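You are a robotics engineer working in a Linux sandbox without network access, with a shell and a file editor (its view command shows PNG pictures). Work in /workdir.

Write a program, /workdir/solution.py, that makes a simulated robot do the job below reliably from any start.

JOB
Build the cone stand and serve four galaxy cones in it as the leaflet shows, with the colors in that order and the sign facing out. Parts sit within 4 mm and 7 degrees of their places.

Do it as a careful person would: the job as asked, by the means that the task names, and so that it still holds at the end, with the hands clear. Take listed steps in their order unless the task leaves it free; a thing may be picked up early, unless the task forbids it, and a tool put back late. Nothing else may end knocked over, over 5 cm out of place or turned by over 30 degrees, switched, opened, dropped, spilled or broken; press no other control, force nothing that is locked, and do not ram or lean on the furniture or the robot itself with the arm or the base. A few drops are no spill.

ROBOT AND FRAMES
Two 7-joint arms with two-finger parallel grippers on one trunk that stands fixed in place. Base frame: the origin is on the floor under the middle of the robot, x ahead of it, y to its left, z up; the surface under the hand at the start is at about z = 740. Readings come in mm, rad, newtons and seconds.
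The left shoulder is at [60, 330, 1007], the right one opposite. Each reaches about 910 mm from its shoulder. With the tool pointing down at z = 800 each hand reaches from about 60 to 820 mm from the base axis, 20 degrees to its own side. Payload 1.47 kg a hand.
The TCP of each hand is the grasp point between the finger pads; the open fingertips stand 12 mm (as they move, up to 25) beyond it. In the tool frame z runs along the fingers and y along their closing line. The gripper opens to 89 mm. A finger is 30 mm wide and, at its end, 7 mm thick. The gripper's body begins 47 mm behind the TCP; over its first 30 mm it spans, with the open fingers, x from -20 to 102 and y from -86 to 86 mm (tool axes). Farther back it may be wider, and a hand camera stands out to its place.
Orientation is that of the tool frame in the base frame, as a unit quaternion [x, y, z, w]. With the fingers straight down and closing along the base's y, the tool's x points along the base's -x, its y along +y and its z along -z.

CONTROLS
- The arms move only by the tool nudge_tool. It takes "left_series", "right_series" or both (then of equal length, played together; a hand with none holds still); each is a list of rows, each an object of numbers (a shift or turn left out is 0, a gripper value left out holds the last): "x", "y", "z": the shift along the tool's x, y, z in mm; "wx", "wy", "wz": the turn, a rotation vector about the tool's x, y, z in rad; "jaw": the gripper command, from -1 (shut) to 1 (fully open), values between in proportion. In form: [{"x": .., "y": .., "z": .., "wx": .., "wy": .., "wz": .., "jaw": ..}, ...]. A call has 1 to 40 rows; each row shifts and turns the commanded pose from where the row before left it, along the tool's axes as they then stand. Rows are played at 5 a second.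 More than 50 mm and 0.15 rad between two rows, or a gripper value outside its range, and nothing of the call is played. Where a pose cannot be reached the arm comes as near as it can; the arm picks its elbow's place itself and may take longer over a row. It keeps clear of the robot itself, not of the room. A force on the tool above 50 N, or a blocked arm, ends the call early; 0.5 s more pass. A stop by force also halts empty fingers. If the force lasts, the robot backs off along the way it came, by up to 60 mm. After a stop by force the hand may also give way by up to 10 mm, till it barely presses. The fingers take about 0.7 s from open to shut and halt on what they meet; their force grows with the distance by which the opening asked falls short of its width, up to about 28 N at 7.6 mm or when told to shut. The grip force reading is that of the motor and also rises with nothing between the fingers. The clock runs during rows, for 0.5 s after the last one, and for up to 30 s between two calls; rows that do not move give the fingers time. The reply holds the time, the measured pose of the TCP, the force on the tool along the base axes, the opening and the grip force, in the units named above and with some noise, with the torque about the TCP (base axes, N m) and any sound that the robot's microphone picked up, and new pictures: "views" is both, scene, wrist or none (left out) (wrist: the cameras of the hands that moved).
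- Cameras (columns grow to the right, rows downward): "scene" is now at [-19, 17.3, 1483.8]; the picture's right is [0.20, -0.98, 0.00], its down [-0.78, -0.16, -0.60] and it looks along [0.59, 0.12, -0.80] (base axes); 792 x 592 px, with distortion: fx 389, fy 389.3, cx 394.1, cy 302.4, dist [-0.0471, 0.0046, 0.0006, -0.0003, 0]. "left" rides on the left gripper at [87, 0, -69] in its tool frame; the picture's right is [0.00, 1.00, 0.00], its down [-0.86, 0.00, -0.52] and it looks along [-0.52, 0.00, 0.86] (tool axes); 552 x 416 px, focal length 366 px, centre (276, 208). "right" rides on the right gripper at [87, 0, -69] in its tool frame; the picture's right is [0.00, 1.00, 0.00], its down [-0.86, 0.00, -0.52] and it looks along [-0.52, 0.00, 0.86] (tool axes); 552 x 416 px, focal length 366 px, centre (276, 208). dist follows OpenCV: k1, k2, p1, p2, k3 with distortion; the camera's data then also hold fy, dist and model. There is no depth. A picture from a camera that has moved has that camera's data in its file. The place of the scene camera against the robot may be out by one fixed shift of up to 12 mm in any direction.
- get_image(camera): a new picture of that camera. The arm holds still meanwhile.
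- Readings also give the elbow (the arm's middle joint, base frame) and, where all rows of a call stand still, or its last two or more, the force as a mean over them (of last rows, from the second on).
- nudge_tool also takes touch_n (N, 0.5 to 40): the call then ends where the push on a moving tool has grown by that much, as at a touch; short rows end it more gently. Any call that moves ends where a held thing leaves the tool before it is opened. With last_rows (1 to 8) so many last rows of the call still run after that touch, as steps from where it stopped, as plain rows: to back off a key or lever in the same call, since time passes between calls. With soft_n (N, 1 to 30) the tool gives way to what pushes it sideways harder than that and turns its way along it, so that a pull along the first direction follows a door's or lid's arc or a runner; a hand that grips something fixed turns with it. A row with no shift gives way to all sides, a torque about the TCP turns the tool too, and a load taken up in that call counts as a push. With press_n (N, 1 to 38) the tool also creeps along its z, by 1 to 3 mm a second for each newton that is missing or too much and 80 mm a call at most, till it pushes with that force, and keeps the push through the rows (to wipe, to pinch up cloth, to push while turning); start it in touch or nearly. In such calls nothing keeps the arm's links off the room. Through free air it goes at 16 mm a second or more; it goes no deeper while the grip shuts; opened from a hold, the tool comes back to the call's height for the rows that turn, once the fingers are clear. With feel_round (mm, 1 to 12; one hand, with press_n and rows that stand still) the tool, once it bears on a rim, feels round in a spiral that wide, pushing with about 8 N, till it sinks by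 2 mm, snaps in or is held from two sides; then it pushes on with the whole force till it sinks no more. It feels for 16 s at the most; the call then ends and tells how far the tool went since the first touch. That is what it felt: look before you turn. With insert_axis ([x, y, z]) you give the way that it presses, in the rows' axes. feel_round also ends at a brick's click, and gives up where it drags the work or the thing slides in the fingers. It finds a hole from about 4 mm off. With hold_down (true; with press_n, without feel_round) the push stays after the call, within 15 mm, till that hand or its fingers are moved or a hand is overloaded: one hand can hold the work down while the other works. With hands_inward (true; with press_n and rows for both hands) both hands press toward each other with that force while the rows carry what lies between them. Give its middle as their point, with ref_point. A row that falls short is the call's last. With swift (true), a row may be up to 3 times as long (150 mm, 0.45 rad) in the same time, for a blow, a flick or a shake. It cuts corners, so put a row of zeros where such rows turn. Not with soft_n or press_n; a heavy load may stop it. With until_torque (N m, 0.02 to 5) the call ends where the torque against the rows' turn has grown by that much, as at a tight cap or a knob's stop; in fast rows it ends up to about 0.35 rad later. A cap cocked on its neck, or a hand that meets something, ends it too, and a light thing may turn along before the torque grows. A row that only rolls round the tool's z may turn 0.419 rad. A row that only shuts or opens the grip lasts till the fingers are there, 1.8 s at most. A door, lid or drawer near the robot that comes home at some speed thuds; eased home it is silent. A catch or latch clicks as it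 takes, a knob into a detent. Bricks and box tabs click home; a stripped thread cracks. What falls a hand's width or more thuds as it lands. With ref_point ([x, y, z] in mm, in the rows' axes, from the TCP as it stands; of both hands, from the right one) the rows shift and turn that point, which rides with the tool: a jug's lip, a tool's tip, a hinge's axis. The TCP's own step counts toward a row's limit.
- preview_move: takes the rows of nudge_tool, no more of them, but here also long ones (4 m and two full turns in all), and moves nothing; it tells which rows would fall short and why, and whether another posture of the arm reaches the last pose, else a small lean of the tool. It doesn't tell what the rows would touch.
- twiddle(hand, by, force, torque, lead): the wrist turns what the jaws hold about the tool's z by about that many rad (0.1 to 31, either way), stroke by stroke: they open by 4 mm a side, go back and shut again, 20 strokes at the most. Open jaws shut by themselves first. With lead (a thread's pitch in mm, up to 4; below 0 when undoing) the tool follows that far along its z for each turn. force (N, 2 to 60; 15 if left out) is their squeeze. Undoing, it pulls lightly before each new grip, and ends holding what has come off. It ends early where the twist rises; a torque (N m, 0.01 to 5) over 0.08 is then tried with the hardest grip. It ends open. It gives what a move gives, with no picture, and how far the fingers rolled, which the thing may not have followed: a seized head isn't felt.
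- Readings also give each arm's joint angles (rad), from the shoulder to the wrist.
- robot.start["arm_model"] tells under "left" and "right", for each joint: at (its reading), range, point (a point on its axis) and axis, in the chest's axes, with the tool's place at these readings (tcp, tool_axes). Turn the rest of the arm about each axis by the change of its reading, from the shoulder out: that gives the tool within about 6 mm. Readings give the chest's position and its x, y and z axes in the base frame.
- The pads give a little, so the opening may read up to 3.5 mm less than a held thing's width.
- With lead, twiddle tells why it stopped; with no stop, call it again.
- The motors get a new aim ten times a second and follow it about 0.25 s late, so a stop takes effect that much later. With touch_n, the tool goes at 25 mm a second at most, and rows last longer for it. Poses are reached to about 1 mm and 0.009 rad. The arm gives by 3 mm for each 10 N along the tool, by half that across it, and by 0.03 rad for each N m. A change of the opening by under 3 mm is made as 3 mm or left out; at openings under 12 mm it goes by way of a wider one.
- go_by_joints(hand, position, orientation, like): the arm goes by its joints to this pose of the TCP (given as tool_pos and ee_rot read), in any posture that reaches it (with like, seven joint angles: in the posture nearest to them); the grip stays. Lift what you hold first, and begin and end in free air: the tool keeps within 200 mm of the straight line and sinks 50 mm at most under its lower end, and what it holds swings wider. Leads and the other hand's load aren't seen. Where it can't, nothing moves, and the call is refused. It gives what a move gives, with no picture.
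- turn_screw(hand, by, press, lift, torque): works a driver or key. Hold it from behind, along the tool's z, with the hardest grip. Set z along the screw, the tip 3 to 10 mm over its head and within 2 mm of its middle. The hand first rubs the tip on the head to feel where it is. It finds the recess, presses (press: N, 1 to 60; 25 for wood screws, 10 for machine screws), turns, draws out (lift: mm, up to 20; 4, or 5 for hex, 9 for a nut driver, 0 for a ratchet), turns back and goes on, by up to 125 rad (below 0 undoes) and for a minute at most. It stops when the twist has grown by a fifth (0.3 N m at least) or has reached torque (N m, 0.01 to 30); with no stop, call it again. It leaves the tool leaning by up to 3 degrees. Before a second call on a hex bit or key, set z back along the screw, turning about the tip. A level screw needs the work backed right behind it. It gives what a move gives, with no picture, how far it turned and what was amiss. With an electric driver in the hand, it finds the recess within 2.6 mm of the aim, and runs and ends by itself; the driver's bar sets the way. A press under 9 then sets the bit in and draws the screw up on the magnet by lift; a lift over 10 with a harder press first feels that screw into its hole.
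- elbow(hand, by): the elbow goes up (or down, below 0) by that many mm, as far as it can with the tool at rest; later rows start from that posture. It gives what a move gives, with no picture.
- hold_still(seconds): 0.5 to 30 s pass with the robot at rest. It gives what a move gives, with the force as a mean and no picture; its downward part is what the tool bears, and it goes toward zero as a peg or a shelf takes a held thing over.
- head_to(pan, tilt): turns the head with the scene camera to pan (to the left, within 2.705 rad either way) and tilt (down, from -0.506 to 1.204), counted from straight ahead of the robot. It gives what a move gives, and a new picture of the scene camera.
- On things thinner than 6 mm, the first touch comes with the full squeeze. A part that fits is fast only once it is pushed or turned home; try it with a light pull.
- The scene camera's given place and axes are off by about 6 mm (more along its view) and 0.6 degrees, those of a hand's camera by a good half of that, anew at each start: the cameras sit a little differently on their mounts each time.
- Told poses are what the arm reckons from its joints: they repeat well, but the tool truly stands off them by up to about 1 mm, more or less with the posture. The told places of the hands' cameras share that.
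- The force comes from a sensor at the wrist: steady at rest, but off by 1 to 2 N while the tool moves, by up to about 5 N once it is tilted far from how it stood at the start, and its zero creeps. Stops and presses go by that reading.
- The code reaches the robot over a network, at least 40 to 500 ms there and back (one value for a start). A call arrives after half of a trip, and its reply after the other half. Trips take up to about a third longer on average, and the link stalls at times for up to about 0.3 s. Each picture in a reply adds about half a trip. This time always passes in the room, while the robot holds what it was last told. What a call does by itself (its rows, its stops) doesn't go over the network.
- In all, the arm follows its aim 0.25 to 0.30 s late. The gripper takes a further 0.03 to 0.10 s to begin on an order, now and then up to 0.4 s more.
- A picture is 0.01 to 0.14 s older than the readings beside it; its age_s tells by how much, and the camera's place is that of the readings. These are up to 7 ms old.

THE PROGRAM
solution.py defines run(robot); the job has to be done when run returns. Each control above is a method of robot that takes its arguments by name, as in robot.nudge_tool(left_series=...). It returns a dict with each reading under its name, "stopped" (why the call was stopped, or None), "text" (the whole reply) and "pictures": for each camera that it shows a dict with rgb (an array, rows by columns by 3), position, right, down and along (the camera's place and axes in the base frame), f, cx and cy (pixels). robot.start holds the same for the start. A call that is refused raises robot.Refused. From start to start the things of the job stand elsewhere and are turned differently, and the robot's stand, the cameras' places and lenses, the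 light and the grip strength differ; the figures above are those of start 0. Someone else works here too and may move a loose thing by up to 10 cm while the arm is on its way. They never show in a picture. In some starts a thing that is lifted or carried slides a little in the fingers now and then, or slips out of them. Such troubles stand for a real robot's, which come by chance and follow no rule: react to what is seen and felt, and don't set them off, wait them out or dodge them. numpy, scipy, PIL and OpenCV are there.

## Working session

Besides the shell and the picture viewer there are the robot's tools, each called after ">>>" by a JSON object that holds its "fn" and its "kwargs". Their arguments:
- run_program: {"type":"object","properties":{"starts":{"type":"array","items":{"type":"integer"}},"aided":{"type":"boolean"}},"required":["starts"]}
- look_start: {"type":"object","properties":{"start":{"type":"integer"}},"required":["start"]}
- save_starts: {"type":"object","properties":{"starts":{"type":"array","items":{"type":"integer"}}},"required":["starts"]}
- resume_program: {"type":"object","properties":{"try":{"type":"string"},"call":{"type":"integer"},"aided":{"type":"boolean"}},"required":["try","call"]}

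Start 0 reads:
clock: 0.0
left_tool_pos: [458.6, 63.3, 994.4]
left_ee_rot: [-0.001, 1.0, 0.0, 0.0]
left_force: [0.0, 0.0, 0.0]
left_torque: [0.0, 0.0, 0.0]
left_finger_gap: 88.8
left_grip_force: 0.1
left_joint angles: [0.468, 0.016, 0.122, 1.943, -0.002, 1.182, -2.55]
left_elbow: [108.0, 298.9, 1298.9]
right_tool_pos: [409.4, -342.9, 1036.7]
right_ee_rot: [-0.001, 1.0, 0.001, 0.0]
right_force: [0.0, 0.0, 0.0]
right_torque: [0.0, 0.0, 0.0]
right_finger_gap: 88.8
right_grip_force: 0.1
right_joint angles: [-1.063, -0.677, 0.77, 2.239, 0.456, 1.442, 2.66]
right_elbow: [16.9, -177.8, 1259.0]
chest position: [-0.2, 0.0, 1006.9]
chest axes: [[1.0, 0.0004, 0.0], [-0.0004, 1.0, 0.0], [0.0, 0.0, 1.0]]
head pan, tilt: [0.204, 0.925]
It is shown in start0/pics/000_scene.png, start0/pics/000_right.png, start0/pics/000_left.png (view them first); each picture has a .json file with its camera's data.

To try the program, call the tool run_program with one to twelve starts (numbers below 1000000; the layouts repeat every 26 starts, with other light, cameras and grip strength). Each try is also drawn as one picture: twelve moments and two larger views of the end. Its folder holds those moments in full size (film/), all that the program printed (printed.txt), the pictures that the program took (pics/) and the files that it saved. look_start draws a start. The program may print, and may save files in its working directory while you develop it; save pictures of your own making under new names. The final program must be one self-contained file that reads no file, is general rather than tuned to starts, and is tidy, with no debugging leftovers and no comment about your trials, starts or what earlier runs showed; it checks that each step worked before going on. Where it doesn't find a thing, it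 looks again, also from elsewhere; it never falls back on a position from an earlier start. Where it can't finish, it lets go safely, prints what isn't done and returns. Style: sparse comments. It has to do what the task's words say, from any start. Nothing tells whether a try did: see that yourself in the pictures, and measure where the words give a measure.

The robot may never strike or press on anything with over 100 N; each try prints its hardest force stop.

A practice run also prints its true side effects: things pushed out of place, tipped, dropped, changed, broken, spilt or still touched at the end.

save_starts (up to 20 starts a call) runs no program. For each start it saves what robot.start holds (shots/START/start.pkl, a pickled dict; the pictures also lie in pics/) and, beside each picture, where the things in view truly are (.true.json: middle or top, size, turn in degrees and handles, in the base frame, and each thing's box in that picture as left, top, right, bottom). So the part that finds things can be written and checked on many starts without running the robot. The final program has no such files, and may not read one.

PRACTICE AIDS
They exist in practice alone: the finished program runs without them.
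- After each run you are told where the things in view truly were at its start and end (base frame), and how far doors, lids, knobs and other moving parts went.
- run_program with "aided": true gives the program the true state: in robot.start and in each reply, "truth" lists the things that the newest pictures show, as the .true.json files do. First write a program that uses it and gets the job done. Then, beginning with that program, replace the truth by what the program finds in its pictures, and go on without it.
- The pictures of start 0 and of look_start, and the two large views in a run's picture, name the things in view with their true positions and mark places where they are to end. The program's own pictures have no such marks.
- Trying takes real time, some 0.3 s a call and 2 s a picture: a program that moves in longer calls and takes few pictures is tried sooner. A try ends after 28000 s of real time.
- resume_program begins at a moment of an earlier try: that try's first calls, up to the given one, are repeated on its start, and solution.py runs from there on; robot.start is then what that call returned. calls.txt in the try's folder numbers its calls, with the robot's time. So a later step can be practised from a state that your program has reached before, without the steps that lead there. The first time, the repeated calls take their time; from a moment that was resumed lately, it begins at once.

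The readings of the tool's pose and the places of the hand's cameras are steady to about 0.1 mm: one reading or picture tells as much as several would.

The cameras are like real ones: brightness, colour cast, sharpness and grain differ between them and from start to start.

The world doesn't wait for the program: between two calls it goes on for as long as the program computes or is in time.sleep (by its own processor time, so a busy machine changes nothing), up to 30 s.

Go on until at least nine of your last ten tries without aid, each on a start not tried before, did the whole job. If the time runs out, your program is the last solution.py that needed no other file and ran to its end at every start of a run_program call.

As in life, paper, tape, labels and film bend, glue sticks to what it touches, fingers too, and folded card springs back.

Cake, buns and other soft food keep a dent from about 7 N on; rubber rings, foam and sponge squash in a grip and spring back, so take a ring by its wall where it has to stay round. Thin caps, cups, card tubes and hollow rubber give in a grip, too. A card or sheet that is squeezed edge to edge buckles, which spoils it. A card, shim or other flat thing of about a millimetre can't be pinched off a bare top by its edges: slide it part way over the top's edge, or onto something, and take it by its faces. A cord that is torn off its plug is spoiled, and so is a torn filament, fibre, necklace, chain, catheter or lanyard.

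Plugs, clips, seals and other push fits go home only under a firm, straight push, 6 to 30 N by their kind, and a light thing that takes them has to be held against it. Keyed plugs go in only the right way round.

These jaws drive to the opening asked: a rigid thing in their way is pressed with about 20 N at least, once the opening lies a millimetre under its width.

```bash
cd /workdir; ls -laR . | head -50; nproc; free -g; python3 -V; python3 -c "import cv2, scipy, numpy; print(cv2.__version__, scipy.__version__, numpy.__version__)"; for f in start0/pics/*.json; do echo $f; cat $f; echo; done
```

```text
.:
total 16
drwxr-xr-x  4 agent agent 4096 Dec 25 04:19 .
drwxr-xr-x 22 root  root  4096 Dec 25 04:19 ..
drwxr-xr-x  2 agent agent 4096 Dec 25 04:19 pics
drwxr-xr-x  3 agent agent 4096 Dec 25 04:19 start0

./pics:
total 8
drwxr-xr-x 2 agent agent 4096 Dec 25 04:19 .
drwxr-xr-x 4 agent agent 4096 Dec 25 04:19 ..

./start0:
total 12
drwxr-xr-x 3 agent agent 4096 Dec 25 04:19 .
drwxr-xr-x 4 agent agent 4096 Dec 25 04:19 ..
drwxr-xr-x 2 agent agent 4096 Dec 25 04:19 pics

./start0/pics:
total 1104
drwxr-xr-x 2 agent agent   4096 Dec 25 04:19 .
drwxr-xr-x 3 agent agent   4096 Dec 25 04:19 ..
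-rw-r--r-- 1 agent agent    191 Jan  1  1970 000_left.json
-rw-r--r-- 1 agent agent 310807 Jan  1  1970 000_left.png
-rw-r--r-- 1 agent agent    194 Jan  1  1970 000_right.json
-rw-r--r-- 1 agent agent 274694 Jan  1  1970 000_right.png
-rw-r--r-- 1 agent agent    271 Jan  1  1970 000_scene.json
-rw-r--r-- 1 agent agent 516779 Jan  1  1970 000_scene.png
2
               total        used        free      shared  buff/cache   available
Mem:               3           0           3           0           0           3
Swap:              0           0           0
Python 3.13.15
4.12.0 1.16.1 2.3.5
start0/pics/000_left.json
{"position": [372.0, 64.0, 1064.3], "right": [-0.001, 1.0, -0.001], "down": [0.8558, 0.0013, 0.5173], "along": [0.5173, -0.0004, -0.8558], "f": 365.8, "cx": 276.0, "cy": 208.0, "age_s": 0.11}
start0/pics/000_right.json
{"position": [322.5, -342.8, 1107.1], "right": [-0.0019, 1.0, 0.0008], "down": [0.8564, 0.0013, 0.5162], "along": [0.5162, 0.0017, -0.8564], "f": 365.8, "cx": 276.0, "cy": 208.0, "age_s": 0.109}
start0/pics/000_scene.json
{"position": [-19.0, 17.3, 1483.8], "right": [0.2037, -0.979, 0.0], "down": [-0.7822, -0.1628, -0.6014], "along": [0.5888, 0.1225, -0.7989], "f": 389.0, "cx": 394.1, "cy": 302.4, "fy": 389.3, "dist": [-0.0471, 0.0046, 0.0006, -0.0003, 0], "model": "radial", "age_s": 0.1}
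```

View /workdir/start0/pics/000_scene.png

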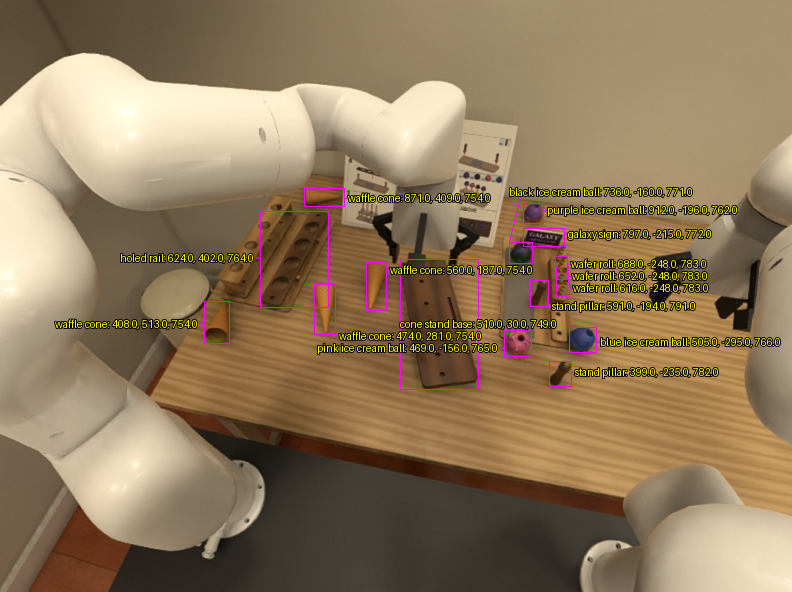

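View /workdir/start0/pics/000_right.png

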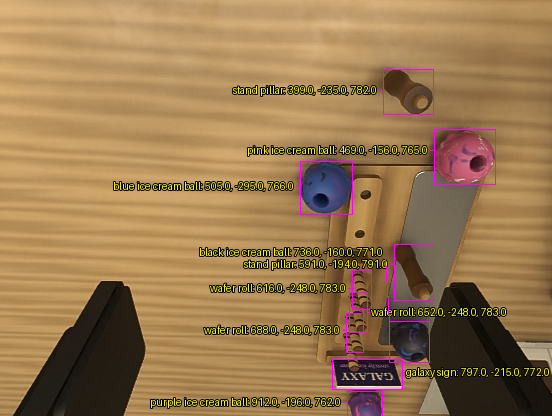

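View /workdir/start0/pics/000_left.png

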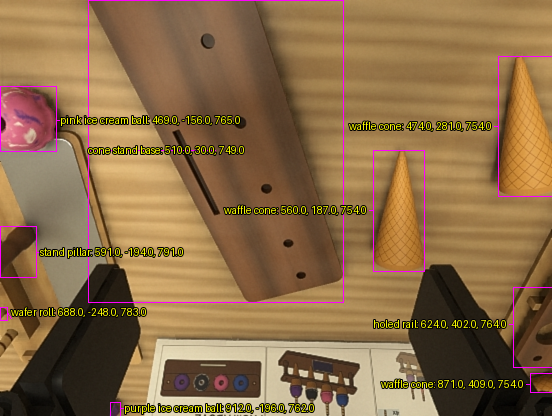

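>>> {"fn": "save_starts", "kwargs": {"starts": [0,1,2,3,4,5,6,7,8,9,10,11,12]}}

```text
shots/0: start.pkl, pics/000_scene.true.json, pics/000_right.true.json, pics/000_left.true.json
shots/1: start.pkl, pics/000_scene.true.json, pics/000_right.true.json, pics/000_left.true.json
shots/2: start.pkl, pics/000_scene.true.json, pics/000_right.true.json, pics/000_left.true.json
shots/3: start.pkl, pics/000_scene.true.json, pics/000_right.true.json, pics/000_left.true.json
shots/4: start.pkl, pics/000_scene.true.json, pics/000_right.true.json, pics/000_left.true.json
shots/5: start.pkl, pics/000_scene.true.json, pics/000_right.true.json, pics/000_left.true.json
shots/6: start.pkl, pics/000_scene.true.json, pics/000_right.true.json, pics/000_left.true.json
shots/7: start.pkl, pics/000_scene.true.json, pics/000_right.true.json, pics/000_left.true.json
shots/8: start.pkl, pics/000_scene.true.json, pics/000_right.true.json, pics/000_left.true.json
shots/9: start.pkl, pics/000_scene.true.json, pics/000_right.true.json, pics/000_left.true.json
shots/10: start.pkl, pics/000_scene.true.json, pics/000_right.true.json, pics/000_left.true.json
shots/11: start.pkl, pics/000_scene.true.json, pics/000_right.true.json, pics/000_left.true.json
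shots/12: start.pkl, pics/000_scene.true.json, pics/000_right.true.json, pics/000_left.true.json
```

>>> {"fn": "look_start", "kwargs": {"start": 1}}

```text
clock: 0.0
left_tool_pos: [444.1, 675.2, 1031.0]
left_ee_rot: [0.0, 1.0, 0.001, 0.0]
left_force: [0.0, 0.0, 0.0]
left_torque: [0.0, 0.0, 0.0]
left_finger_gap: 88.7
left_grip_force: 0.1
left_joint angles: [-0.485, 0.133, -0.264, 1.702, 0.035, 1.311, 2.386]
left_elbow: [131.9, 384.0, 1291.0]
right_tool_pos: [425.3, -184.0, 1040.8]
right_ee_rot: [0.001, 1.0, 0.002, 0.0]
right_force: [0.0, 0.0, 0.0]
right_torque: [0.0, 0.0, 0.0]
right_finger_gap: 88.7
right_grip_force: 0.1
right_joint angles: [1.422, -0.485, -0.848, 2.112, -0.363, 1.375, -2.433]
right_elbow: [82.9, -440.9, 1281.9]
chest position: [-0.0, -0.1, 1007.1]
chest axes: [[1.0, 0.0004, 0.0], [-0.0004, 1.0, 0.0], [0.0, 0.0, 1.0]]
head pan, tilt: [0.084, 0.794]
pictures: runs/002_start1/pics/000_scene.png, runs/002_start1/pics/000_right.png, runs/002_start1/pics/000_left.png
```

>>> {"fn": "save_starts", "kwargs": {"starts": [13,14,15,16,17,18,19,20,21,22,23,24,25]}}

```text
shots/13: start.pkl, pics/000_scene.true.json, pics/000_right.true.json, pics/000_left.true.json
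shots/14: start.pkl, pics/000_scene.true.json, pics/000_right.true.json, pics/000_left.true.json
shots/15: start.pkl, pics/000_scene.true.json, pics/000_right.true.json, pics/000_left.true.json
shots/16: start.pkl, pics/000_scene.true.json, pics/000_right.true.json, pics/000_left.true.json
shots/17: start.pkl, pics/000_scene.true.json, pics/000_right.true.json, pics/000_left.true.json
shots/18: start.pkl, pics/000_scene.true.json, pics/000_right.true.json, pics/000_left.true.json
shots/19: start.pkl, pics/000_scene.true.json, pics/000_right.true.json, pics/000_left.true.json
shots/20: start.pkl, pics/000_scene.true.json, pics/000_right.true.json, pics/000_left.true.json
shots/21: start.pkl, pics/000_scene.true.json, pics/000_right.true.json, pics/000_left.true.json
shots/22: start.pkl, pics/000_scene.true.json, pics/000_right.true.json, pics/000_left.true.json
shots/23: start.pkl, pics/000_scene.true.json, pics/000_right.true.json, pics/000_left.true.json
shots/24: start.pkl, pics/000_scene.true.json, pics/000_right.true.json, pics/000_left.true.json
shots/25: start.pkl, pics/000_scene.true.json, pics/000_right.true.json, pics/000_left.true.json
```

```bash
cd /workdir; ls -R shots/0 runs; cat shots/0/pics/000_scene.true.json; echo; python3 -c "
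import pickle
d=pickle.load(open('shots/0/start.pkl','rb'))
for k,v in d.items():
    if k=='pictures':
        for c,p in v.items(): print(c,{a:(b if a!='rgb' else b.shape) for a,b in p.items()})
    else: print(k,repr(v))
"
```

```text
runs:
002_start1

runs/002_start1:
pics

runs/002_start1/pics:
000_left.json
000_left.png
000_right.json
000_right.png
000_scene.json
000_scene.png

shots/0:
pics
start.pkl

shots/0/pics:
000_left.json
000_left.png
000_left.true.json
000_right.json
000_right.png
000_right.true.json
000_scene.json
000_scene.png
000_scene.true.json
{"time_s": 0.0, "things": [{"name": "cone stand base", "centre": [510.0, 30.0, 749.0], "size": [340.0, 116.0, 18.0], "yaw": 19.0, "tilt": 0, "foot_top_z": [740.0, 758.0], "box": [400, 259, 478, 389]}, {"name": "galaxy sign", "centre": [797.0, -215.0, 772.0], "size": [90.0, 6.0, 52.0], "yaw": -90.0, "tilt": 0, "foot_top_z": [746.0, 798.0], "box": [523, 228, 564, 246]}, {"name": "stand pillar", "centre": [591.0, -194.0, 791.0], "size": [22.0, 22.0, 84.0], "yaw": 63.0, "tilt": 0, "foot_top_z": [749.0, 833.0], "box": [530, 280, 548, 306]}, {"name": "stand pillar", "centre": [399.0, -235.0, 782.0], "size": [22.0, 22.0, 84.0], "yaw": 17.0, "tilt": 0, "foot_top_z": [740.0, 824.0], "box": [549, 361, 571, 386]}, {"name": "holed rail", "centre": [624.0, 402.0, 764.0], "size": [330.0, 54.0, 8.0], "yaw": -3.0, "tilt": 0, "foot_top_z": [760.0, 768.0], "box": [260, 211, 328, 307]}, {"name": "waffle cone", "centre": [474.0, 281.0, 754.0], "size": [51.0, 51.0, 115.0], "yaw": -79.0, "tilt": 78, "foot_top_z": [708.0, 800.0], "box": [314, 284, 335, 334]}, {"name": "blue ice cream ball", "centre": [505.0, -295.0, 766.0], "size": [54.0, 54.0, 45.0], "yaw": -135.0, "tilt": 15, "foot_top_z": [734.0, 798.0], "box": [569, 327, 596, 352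]}, {"name": "wafer roll", "centre": [616.0, -248.0, 783.0], "size": [11.0, 11.0, 75.0], "yaw": -90.0, "tilt": 0, "foot_top_z": [746.0, 821.0], "box": [556, 279, 569, 296]}, {"name": "waffle cone", "centre": [408.0, 513.0, 754.0], "size": [51.0, 51.0, 115.0], "yaw": 51.0, "tilt": 78, "foot_top_z": [715.0, 793.0], "box": [204, 301, 229, 343]}, {"name": "pink ice cream ball", "centre": [469.0, -156.0, 765.0], "size": [54.0, 54.0, 45.0], "yaw": 16.0, "tilt": 13, "foot_top_z": [736.0, 795.0], "box": [504, 330, 531, 356]}, {"name": "wafer roll", "centre": [652.0, -248.0, 783.0], "size": [11.0, 11.0, 75.0], "yaw": -90.0, "tilt": 0, "foot_top_z": [746.0, 821.0], "box": [556, 267, 568, 285]}, {"name": "waffle cone", "centre": [871.0, 409.0, 754.0], "size": [51.0, 51.0, 115.0], "yaw": -155.0, "tilt": 78, "foot_top_z": [718.0, 791.0], "box": [304, 188, 344, 206]}, {"name": "black ice cream ball", "centre": [736.0, -160.0, 771.0], "size": [54.0, 54.0, 45.0], "yaw": 50.0, "tilt": 0, "foot_top_z": [749.0, 794.0], "box": [509, 242, 532, 263]}, {"name": "wafer roll", "centre": [688.0, -248.0, 783.0], "size": [11.0, 11.0, 75.0], "yaw": -90.0, "tilt": 0, "foot_top_z": [746.0, 821.0], "box": [555, 256, 567, 273]}, {"name": "waffle cone", "centre": [560.0, 187.0, 754.0], "size": [51.0, 51.0, 115.0], "yaw": 95.0, "tilt": 78, "foot_top_z": [718.0, 791.0], "box": [366, 262, 386, 310]}, {"name": "purple ice cream ball", "centre": [912.0, -196.0, 762.0], "size": [54.0, 54.0, 45.0], "yaw": 155.0, "tilt": 0, "foot_top_z": [740.0, 785.0], "box": [523, 203, 543, 223]}]}
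stopped None
text 'clock: 0.0\nleft_tool_pos: [458.6, 63.3, 994.4]\nleft_ee_rot: [-0.001, 1.0, 0.0, 0.0]\nleft_force: [0.0, 0.0, 0.0]\nleft_torque: [0.0, 0.0, 0.0]\nleft_finger_gap: 88.8\nleft_grip_force: 0.1\nleft_joint angles: [0.468, 0.016, 0.122, 1.943, -0.002, 1.182, -2.55]\nleft_elbow: [108.0, 298.9, 1298.9]\nright_tool_pos: [409.4, -342.9, 1036.7]\nright_ee_rot: [-0.001, 1.0, 0.001, 0.0]\nright_force: [0.0, 0.0, 0.0]\nright_torque: [0.0, 0.0, 0.0]\nright_finger_gap: 88.8\nright_grip_force: 0.1\nright_joint angles: [-1.063, -0.677, 0.77, 2.239, 0.456, 1.442, 2.66]\nright_elbow: [16.9, -177.8, 1259.0]\nchest position: [-0.2, 0.0, 1006.9]\nchest axes: [[1.0, 0.0004, 0.0], [-0.0004, 1.0, 0.0], [0.0, 0.0, 1.0]]\nhead pan, tilt: [0.204, 0.925]'
clock 0.0
left_tool_pos [458.6, 63.3, 994.4]
left_ee_rot [-0.001, 1.0, 0.0, 0.0]
left_force [0.0, 0.0, 0.0]
left_torque [0.0, 0.0, 0.0]
left_finger_gap 88.8
left_grip_force 0.1
left_joint angles [0.468, 0.016, 0.122, 1.943, -0.002, 1.182, -2.55]
left_elbow [108.0, 298.9, 1298.9]
right_tool_pos [409.4, -342.9, 1036.7]
right_ee_rot [-0.001, 1.0, 0.001, 0.0]
right_force [0.0, 0.0, 0.0]
right_torque [0.0, 0.0, 0.0]
right_finger_gap 88.8
right_grip_force 0.1
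right_joint angles [-1.063, -0.677, 0.77, 2.239, 0.456, 1.442, 2.66]
right_elbow [16.9, -177.8, 1259.0]
chest position [-0.2, 0.0, 1006.9]
chest axes [[1.0, 0.0004, 0.0], [-0.0004, 1.0, 0.0], [0.0, 0.0, 1.0]]
head pan, tilt [0.204, 0.925]
scene {'position': array([ -19. ,   17.3, 1483.8]), 'right': array([ 0.2037, -0.979 ,  0.    ]), 'down': array([-0.7822, -0.1628, -0.6014]), 'along': array([ 0.5888,  0.1225, -0.7989]), 'f': 389.0, 'cx': 394.1, 'cy': 302.4, 'fy': 389.3, 'dist': array([-0.0471,  0.0046,  0.0006, -0.0003,  0.    ]), 'model': 'radial', 'age_s': 0.1, 'rgb': (592, 792, 3)}
right {'position': array([ 322.5, -342.8, 1107.1]), 'right': array([-1.9e-03,  1.0e+00,  8.0e-04]), 'down': array([0.8564, 0.0013, 0.5162]), 'along': array([ 0.5162,  0.0017, -0.8564]), 'f': 365.8, 'cx': 276.0, 'cy': 208.0, 'age_s': 0.109, 'rgb': (416, 552, 3)}
left {'position': array([ 372. ,   64. , 1064.3]), 'right': array([-0.001,  1.   , -0.001]), 'down': array([0.8558, 0.0013, 0.5173]), 'along': array([ 5.173e-01, -4.000e-04, -8.558e-01]), 'f': 365.8, 'cx': 276.0, 'cy': 208.0, 'age_s': 0.11, 'rgb': (416, 552, 3)}
arm_model {'left': {'at': [0.46862, 0.01623, 0.122, 1.9429, -0.00209, 1.18211, -2.5494], 'range': [[-3.05433, 3.05433], [-2.02458, 2.05949], [-3.05433, 3.05433], [-0.05236, 3.15905], [-3.05433, 3.05433], [-1.65806, 3.10669], [-3.05433, 3.05433]], 'point': [[60.0, 330.0, 0.0], [60.0, 330.0, 0.0], [64.2, 327.9, 293.0], [107.8, 298.6, 292.1], [395.5, 105.7, 234.2], [395.5, 105.7, 234.2], [458.6, 63.3, 137.3]], 'axis': [[0.0, 0.0, -1.0], [0.4516, 0.8922, 0.0], [-0.0144, 0.0073, -0.9999], [0.5568, 0.8307, -0.002], [-0.7685, 0.516, 0.3785], [0.5574, 0.8302, -0.0001], [-0.0005, 0.0004, 1.0]], 'slides': [False, False, False, False, False, False, False], 'tcp': [458.7, 63.2, -12.5],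 'tool_axes': [[-1.0, -0.0009, -0.0005], [-0.0009, 1.0, -0.0004], [0.0005, -0.0004, -1.0]]}, 'right': {'at': [-1.06203, -0.67719, 0.76882, 2.23926, 0.45588, 1.44199, 2.66075], 'range': [[-3.05433, 3.05433], [-2.02458, 2.05949], [-3.05433, 3.05433], [-0.05236, 3.15905], [-3.05433, 3.05433], [-1.65806, 3.10669], [-3.05433, 3.05433]], 'point': [[60.0, -330.0, 0.0], [60.0, -330.0, 0.0], [-29.4, -169.7, 228.4], [16.8, -177.6, 252.0], [341.8, -308.1, 276.6], [341.8, -308.1, 276.6], [409.2, -343.0, 179.5]], 'axis': [[0.0, 0.0, 1.0], [0.8734, 0.4871, 0.0], [-0.3052, 0.5472, 0.7794], [0.3637, 0.8233, -0.4357], [0.8798, -0.4573, -0.1297], [0.4613, 0.8873, 0.001], [-0.0006, 0.0014, -1.0]], 'slides': [False, False, False, False, False, False, False], 'tcp': [409.1, -342.8, 29.7], 'tool_axes': [[-1.0, -0.0015, 0.0006], [-0.0015, 1.0, 0.0014], [-0.0006, 0.0014, -1.0]]}}
```

View /workdir/runs/002_start1/pics/000_scene.png

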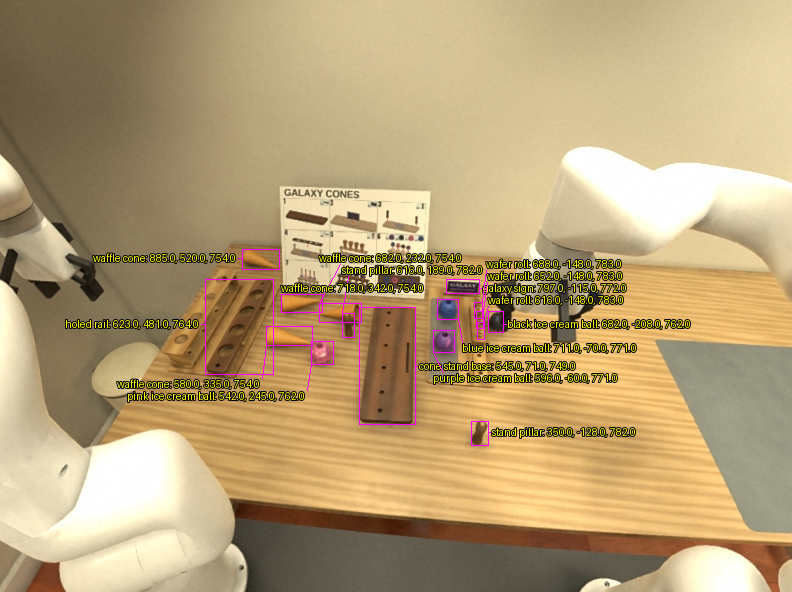

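```bash
cd /workdir; mkdir -p dev view; cat > dev/mont.py <<'E'
import pickle, numpy as np, cv2
ims=[]
for s in range(26):
    d=pickle.load(open(f'shots/{s}/start.pkl','rb'))
    im=d['pictures']['scene']['rgb'][100:460,120:720,::-1].copy()
    cv2.putText(im,str(s),(5,25),0,0.9,(0,255,255),2)
    ims.append(im)
ims.append(ims[0]*0)
for k in range(3):
    g=np.vstack([np.hstack(ims[k*9+r*3:k*9+r*3+3]) for r in range(3)])
    cv2.imwrite(f'view/m{k}.png',g)
E
python3 dev/mont.py; python3 - <<'E'
import json,glob
for s in range(26):
    T={}
    for c in ['scene','left','right']:
        for t in json.load(open(f'shots/{s}/pics/000_{c}.true.json'))['things']:
            T[(t['name'],tuple(t['centre']))]=t
    print('---',s)
    for k in sorted(T):
        t=T[k]
        print(f"{t['name'].replace(' ice cream ball','').replace('cone stand ','').replace('waffle ','').replace('stand ','')[:6]}({int(t['centre'][0])},{int(t['centre'][1])},{int(t['centre'][2])},y{int(t['yaw'])},t{t['tilt']})",end=' ')
    print()
E
```

```text
--- 0
black(736,-160,771,y50,t0) blue(505,-295,766,y-135,t15) base(510,30,749,y19,t0) galaxy(797,-215,772,y-90,t0) holed (624,402,764,y-3,t0) pink(469,-156,765,y16,t13) purple(912,-196,762,y155,t0) pillar(399,-235,782,y17,t0) pillar(591,-194,791,y63,t0) wafer (616,-248,783,y-90,t0) wafer (652,-248,783,y-90,t0) wafer (688,-248,783,y-90,t0) cone(408,513,754,y51,t78) cone(474,281,754,y-79,t78) cone(560,187,754,y95,t78) cone(871,409,754,y-155,t78) 
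--- 1
black(682,-208,762,y-70,t0) blue(711,-70,771,y153,t0) base(545,71,749,y2,t0) galaxy(797,-115,772,y-90,t0) holed (623,481,764,y-2,t0) pink(542,245,762,y168,t0) purple(596,-60,771,y120,t0) pillar(350,-128,782,y-39,t0) pillar(616,189,782,y-87,t0) wafer (616,-148,783,y-90,t0) wafer (652,-148,783,y-90,t0) wafer (688,-148,783,y-90,t0) cone(580,335,754,y179,t78) cone(682,232,754,y-4,t78) cone(718,342,754,y-157,t78) cone(885,520,754,y165,t78) 
--- 2
black(676,-81,771,y136,t0) blue(619,30,762,y84,t0) base(544,174,749,y172,t0) galaxy(797,-165,772,y-90,t0) holed (651,421,764,y0,t0) pink(490,41,762,y-1,t0) purple(676,-257,762,y83,t0) pillar(538,-259,782,y-51,t0) pillar(602,-161,788,y34,t0) wafer (616,-198,783,y-90,t0) wafer (652,-198,783,y-90,t0) wafer (688,-198,783,y-90,t0) cone(506,344,754,y-92,t78) cone(553,602,754,y126,t79) cone(697,595,760,y172,t88) cone(802,596,754,y121,t79) 
--- 3
black(702,56,762,y-72,t0) blue(645,-77,771,y-123,t0) base(467,157,749,y153,t0) galaxy(797,-115,772,y-90,t0) holed (651,471,764,y0,t0) pink(345,-49,762,y94,t0) purple(431,-128,762,y60,t0) pillar(683,153,782,y85,t0) pillar(702,-209,782,y55,t0) wafer (616,-148,783,y-90,t0) wafer (652,-148,783,y-90,t0) wafer (688,-148,783,y-90,t0) cone(378,550,754,y-8,t78) cone(581,331,754,y90,t78) cone(717,646,757,y-145,t83) cone(880,496,754,y21,t78) 
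--- 4
black(923,-179,762,y103,t0) blue(411,-224,762,y168,t0) base(464,126,749,y5,t0) galaxy(797,-215,772,y-90,t0) holed (651,371,764,y0,t0) pink(582,-157,771,y-57,t0) purple(448,-3,762,y-77,t0) pillar(422,-116,782,y63,t0) pillar(678,-293,782,y-58,t0) wafer (616,-248,783,y-90,t0) wafer (652,-248,783,y-90,t0) wafer (688,-248,783,y-90,t0) cone(435,402,754,y-148,t78) cone(513,256,754,y117,t78) cone(720,536,761,y170,t88) cone(877,447,754,y94,t78) 
--- 5
black(721,-85,771,y82,t0) blue(890,-202,762,y-159,t0) base(450,120,749,y-175,t0) galaxy(797,-165,772,y-90,t0) holed (651,421,764,y0,t0) pink(692,-264,762,y-7,t0) purple(638,-101,771,y-105,t0) pillar(494,-6,782,y-73,t0) pillar(593,5,782,y86,t0) wafer (616,-198,783,y-90,t0) wafer (652,-198,783,y-90,t0) wafer (688,-198,783,y-90,t0) cone(360,377,754,y-79,t78) cone(532,595,754,y114,t78) cone(601,323,754,y16,t79) cone(745,583,754,y108,t78) 
--- 6
black(588,-83,762,y-89,t0) blue(405,-247,762,y23,t0) base(511,140,749,y-40,t0) galaxy(866,-238,772,y-94,t0) holed (701,371,764,y0,t0) pink(503,-73,762,y178,t0) purple(611,-199,771,y139,t0) pillar(494,-145,782,y-151,t0) pillar(692,-58,782,y-83,t0) wafer (683,-257,783,y-94,t0) wafer (719,-260,783,y-94,t0) wafer (755,-263,783,y-94,t0) cone(384,441,754,y23,t78) cone(704,516,764,y164,t90) cone(734,252,754,y20,t78) cone(897,490,757,y64,t83) 
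--- 7
black(892,-273,762,y37,t0) blue(725,-314,762,y174,t0) base(445,74,749,y-22,t0) galaxy(797,-215,772,y-90,t0) holed (651,371,764,y0,t0) pink(678,96,762,y35,t0) purple(541,-187,771,y170,t0) pillar(628,-178,791,y-155,t0) pillar(741,-155,791,y-152,t0) wafer (616,-248,783,y-90,t0) wafer (652,-248,783,y-90,t0) wafer (688,-248,783,y-90,t0) cone(454,464,762,y-116,t86) cone(488,271,754,y3,t79) cone(529,524,754,y-99,t79) cone(615,267,754,y-102,t78) 
--- 8
black(585,-315,762,y88,t0) blue(486,-5,762,y-97,t0) base(506,132,749,y-10,t0) galaxy(797,-215,772,y-90,t0) holed (651,371,764,y0,t0) pink(343,-259,762,y66,t0) purple(913,-161,762,y-128,t0) pillar(383,-14,782,y-27,t0) pillar(391,-172,782,y-89,t0) wafer (616,-248,783,y-90,t0) wafer (652,-248,783,y-90,t0) wafer (688,-248,783,y-90,t0) cone(396,381,754,y154,t78) cone(617,533,762,y-175,t88) cone(700,552,754,y73,t79) cone(865,501,754,y169,t78) 
--- 9
black(696,61,762,y169,t0) blue(688,-105,766,y158,t19) base(531,202,749,y-173,t0) galaxy(797,-215,772,y-90,t0) holed (651,371,764,y0,t0) pink(451,60,762,y-128,t0) purple(403,-197,762,y49,t0) pillar(603,-308,782,y77,t0) pillar(895,-259,782,y-136,t0) wafer (616,-248,783,y-90,t0) wafer (652,-248,783,y-90,t0) wafer (688,-248,783,y-90,t0) cone(362,465,754,y-22,t78) cone(523,542,754,y91,t78) cone(705,555,754,y-45,t79) cone(900,493,754,y20,t78) 
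--- 10
black(888,-230,762,y84,t0) blue(666,-160,771,y-90,t0) base(433,38,749,y-174,t0) galaxy(797,-215,772,y-90,t0) holed (651,371,764,y0,t0) pink(634,-312,762,y20,t0) purple(665,185,762,y-98,t0) pillar(537,-134,791,y12,t0) pillar(653,-21,782,y155,t0) wafer (616,-248,783,y-90,t0) wafer (652,-248,783,y-90,t0) wafer (688,-248,783,y-90,t0) cone(345,427,754,y75,t78) cone(385,248,754,y92,t78) cone(560,215,754,y-20,t78) cone(650,530,754,y96,t78) 
--- 11
black(898,-134,762,y39,t0) blue(492,152,762,y130,t0) base(659,193,749,y-80,t0) galaxy(797,-115,772,y-90,t0) holed (651,471,764,y0,t0) pink(638,-205,762,y18,t0) purple(384,-114,762,y48,t0) pillar(413,32,782,y-129,t0) pillar(490,-212,782,y70,t0) wafer (616,-148,783,y-90,t0) wafer (652,-148,783,y-90,t0) wafer (688,-148,783,y-90,t0) cone(311,287,754,y111,t78) cone(527,328,754,y-42,t79) cone(590,646,754,y-116,t78) cone(889,525,754,y30,t78) 
--- 12
black(444,-38,762,y-43,t0) blue(616,-189,771,y66,t0) base(487,191,749,y-1,t0) galaxy(779,-228,772,y-78,t0) holed (651,371,764,y0,t0) pink(554,18,762,y-82,t0) purple(492,-223,771,y-115,t0) pillar(348,-139,782,y129,t0) pillar(515,-97,782,y16,t0) wafer (609,-297,783,y-78,t0) wafer (644,-290,783,y-78,t0) wafer (679,-283,783,y-78,t0) cone(477,541,754,y98,t78) cone(646,535,761,y149,t87) cone(720,301,770,y4,t95) cone(890,359,756,y-171,t80) 
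--- 13
black(904,-167,762,y-154,t0) blue(624,-153,771,y10,t0) base(443,75,749,y93,t0) galaxy(797,-215,772,y-90,t0) holed (651,371,764,y0,t0) pink(688,-313,762,y-28,t0) purple(717,104,762,y173,t0) pillar(402,-152,782,y156,t0) pillar(750,-157,791,y-123,t0) wafer (616,-248,783,y-90,t0) wafer (652,-248,783,y-90,t0) wafer (688,-248,783,y-90,t0) cone(383,373,754,y79,t78) cone(538,515,764,y-139,t89) cone(664,273,754,y86,t78) cone(673,539,754,y-88,t78) 
--- 14
black(476,78,762,y-28,t0) blue(611,-182,771,y51,t0) base(631,100,749,y-88,t0) galaxy(797,-215,772,y-90,t0) holed (651,371,764,y0,t0) pink(506,171,762,y28,t0) purple(430,-92,762,y117,t0) pillar(662,-294,782,y5,t0) pillar(889,-161,782,y77,t0) wafer (616,-248,783,y-90,t0) wafer (652,-248,783,y-90,t0) wafer (688,-248,783,y-90,t0) cone(420,400,754,y-163,t78) cone(643,556,754,y68,t78) cone(762,470,803,y-90,t0) cone(784,539,761,y-155,t87) 
--- 15
black(742,-179,771,y56,t0) blue(534,-221,771,y76,t0) base(615,127,749,y-95,t0) galaxy(808,-228,772,y-84,t0) holed (651,371,764,y0,t0) pink(360,-21,762,y-86,t0) purple(923,-190,762,y-162,t0) pillar(418,-40,782,y83,t0) pillar(701,-354,751,y4,t90) wafer (632,-279,783,y-84,t0) wafer (668,-276,783,y-84,t0) wafer (703,-272,783,y-84,t0) cone(380,318,754,y-118,t78) cone(411,141,754,y-159,t78) cone(454,476,754,y-161,t78) cone(549,540,754,y91,t78) 
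--- 16
black(892,-83,762,y-132,t0) blue(719,-58,771,y103,t0) base(433,201,749,y77,t0) galaxy(797,-115,772,y-90,t0) holed (651,471,764,y0,t0) pink(362,-122,762,y125,t0) purple(616,216,762,y-76,t0) pillar(445,-15,782,y-56,t0) pillar(735,148,782,y-76,t0) wafer (616,-148,783,y-90,t0) wafer (652,-148,783,y-90,t0) wafer (688,-148,783,y-90,t0) cone(354,437,754,y95,t78) cone(358,575,754,y39,t78) cone(662,381,754,y34,t79) cone(687,650,754,y-116,t79) 
--- 17
black(461,-69,762,y147,t0) blue(613,-22,767,y107,t28) base(591,206,749,y-86,t0) galaxy(835,-116,772,y-87,t0) holed (651,471,764,y0,t0) pink(427,-208,762,y-59,t0) purple(461,64,762,y-149,t0) pillar(464,154,782,y-39,t0) pillar(488,-23,751,y-108,t90) wafer (656,-158,783,y-87,t0) wafer (692,-156,783,y-87,t0) wafer (728,-155,783,y-87,t0) cone(345,349,754,y17,t78) cone(605,634,754,y91,t78) cone(875,642,754,y36,t79) cone(889,482,754,y-57,t79) 
--- 18
black(746,-311,762,y-94,t0) blue(544,-296,766,y-8,t14) base(472,106,749,y-14,t0) galaxy(847,-215,772,y-90,t0) holed (701,371,764,y0,t0) pink(689,-64,762,y-54,t0) purple(359,-97,762,y4,t0) pillar(515,-39,782,y-133,t0) pillar(746,-171,791,y104,t0) wafer (666,-248,783,y-90,t0) wafer (702,-248,783,y-90,t0) wafer (738,-248,783,y-90,t0) cone(466,433,754,y-179,t78) cone(812,470,803,y-90,t0) cone(840,541,754,y-79,t78) cone(917,455,754,y4,t78) 
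--- 19
black(718,122,762,y-1,t0) blue(624,85,762,y110,t0) base(497,248,749,y173,t0) galaxy(766,-228,772,y-99,t0) holed (701,421,764,y0,t0) pink(684,-28,762,y-179,t0) purple(460,-259,767,y139,t20) pillar(498,13,782,y25,t0) pillar(513,69,782,y21,t0) wafer (582,-234,783,y-99,t0) wafer (618,-239,783,y-99,t0) wafer (653,-244,783,y-99,t0) cone(429,525,754,y23,t78) cone(622,568,763,y135,t89) cone(759,574,754,y97,t78) cone(764,236,754,y-124,t78) 
--- 20
black(876,-237,762,y-90,t0) blue(526,-109,767,y-172,t25) base(475,172,749,y-153,t0) galaxy(797,-215,772,y-90,t0) holed (651,371,764,y0,t0) pink(620,-32,762,y-10,t0) purple(435,-54,762,y133,t0) pillar(386,-276,782,y-56,t0) pillar(557,-5,782,y-132,t0) wafer (616,-248,783,y-90,t0) wafer (652,-248,783,y-90,t0) wafer (688,-248,783,y-90,t0) cone(401,373,754,y-171,t78) cone(479,552,754,y86,t78) cone(707,559,754,y77,t78) cone(873,442,754,y-175,t78) 
--- 21
black(921,-190,762,y-139,t0) blue(634,-110,767,y-11,t27) base(650,138,749,y-91,t0) galaxy(797,-215,772,y-90,t0) holed (591,383,764,y-1,t0) pink(409,98,762,y-61,t0) purple(488,-9,762,y174,t0) pillar(512,-164,791,y18,t0) pillar(763,-271,788,y61,t0) wafer (616,-248,783,y-90,t0) wafer (652,-248,783,y-90,t0) wafer (688,-248,783,y-90,t0) cone(408,223,754,y74,t78) cone(549,557,754,y104,t78) cone(653,552,759,y163,t89) cone(802,556,754,y44,t79) 
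--- 22
black(670,-172,771,y3,t0) blue(901,-260,762,y-104,t0) base(678,136,749,y-84,t0) galaxy(771,-210,772,y-90,t0) holed (701,421,764,y0,t0) pink(552,244,762,y-175,t0) purple(530,153,762,y19,t0) pillar(524,-28,782,y26,t0) pillar(573,47,782,y104,t0) wafer (591,-243,783,y-90,t0) wafer (627,-243,783,y-90,t0) wafer (663,-243,783,y-90,t0) cone(372,369,754,y-5,t78) cone(673,595,754,y88,t78) cone(778,582,761,y127,t86) cone(881,523,754,y-179,t78) 
--- 23
black(757,-129,771,y51,t0) blue(460,-82,762,y60,t0) base(633,163,749,y-101,t0) galaxy(819,-183,772,y-89,t0) holed (651,421,764,y0,t0) pink(492,101,762,y-106,t0) purple(609,-165,771,y108,t0) pillar(389,-129,782,y-107,t0) pillar(458,-183,751,y92,t90) wafer (639,-219,783,y-89,t0) wafer (675,-219,783,y-89,t0) wafer (711,-218,783,y-89,t0) cone(363,372,754,y106,t78) cone(412,226,754,y-5,t78) cone(661,591,761,y-167,t88) cone(806,594,757,y140,t82) 
--- 24
black(736,-110,771,y50,t0) blue(586,-262,762,y131,t0) base(647,120,749,y-91,t0) galaxy(797,-165,772,y-90,t0) holed (682,436,764,y1,t0) pink(419,-173,762,y-60,t0) purple(424,45,762,y11,t0) pillar(404,-255,782,y-22,t0) pillar(528,54,782,y-178,t0) wafer (616,-198,783,y-90,t0) wafer (652,-198,783,y-90,t0) wafer (688,-198,783,y-90,t0) cone(419,267,754,y-148,t78) cone(437,486,754,y-28,t78) cone(687,596,761,y152,t89) cone(706,344,754,y-107,t79) 
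--- 25
black(742,103,762,y128,t0) blue(584,151,762,y169,t0) base(621,285,749,y173,t0) galaxy(847,-65,772,y-90,t0) holed (630,456,764,y-4,t0) pink(518,62,762,y-101,t0) purple(737,-161,762,y-174,t0) pillar(456,132,782,y-48,t0) pillar(705,170,782,y168,t0) wafer (666,-98,783,y-90,t0) wafer (702,-98,783,y-90,t0) wafer (738,-98,783,y-90,t0) cone(429,573,761,y-94,t86) cone(499,656,754,y88,t78) cone(717,626,754,y-132,t79) cone(808,607,754,y-152,t79) 
```

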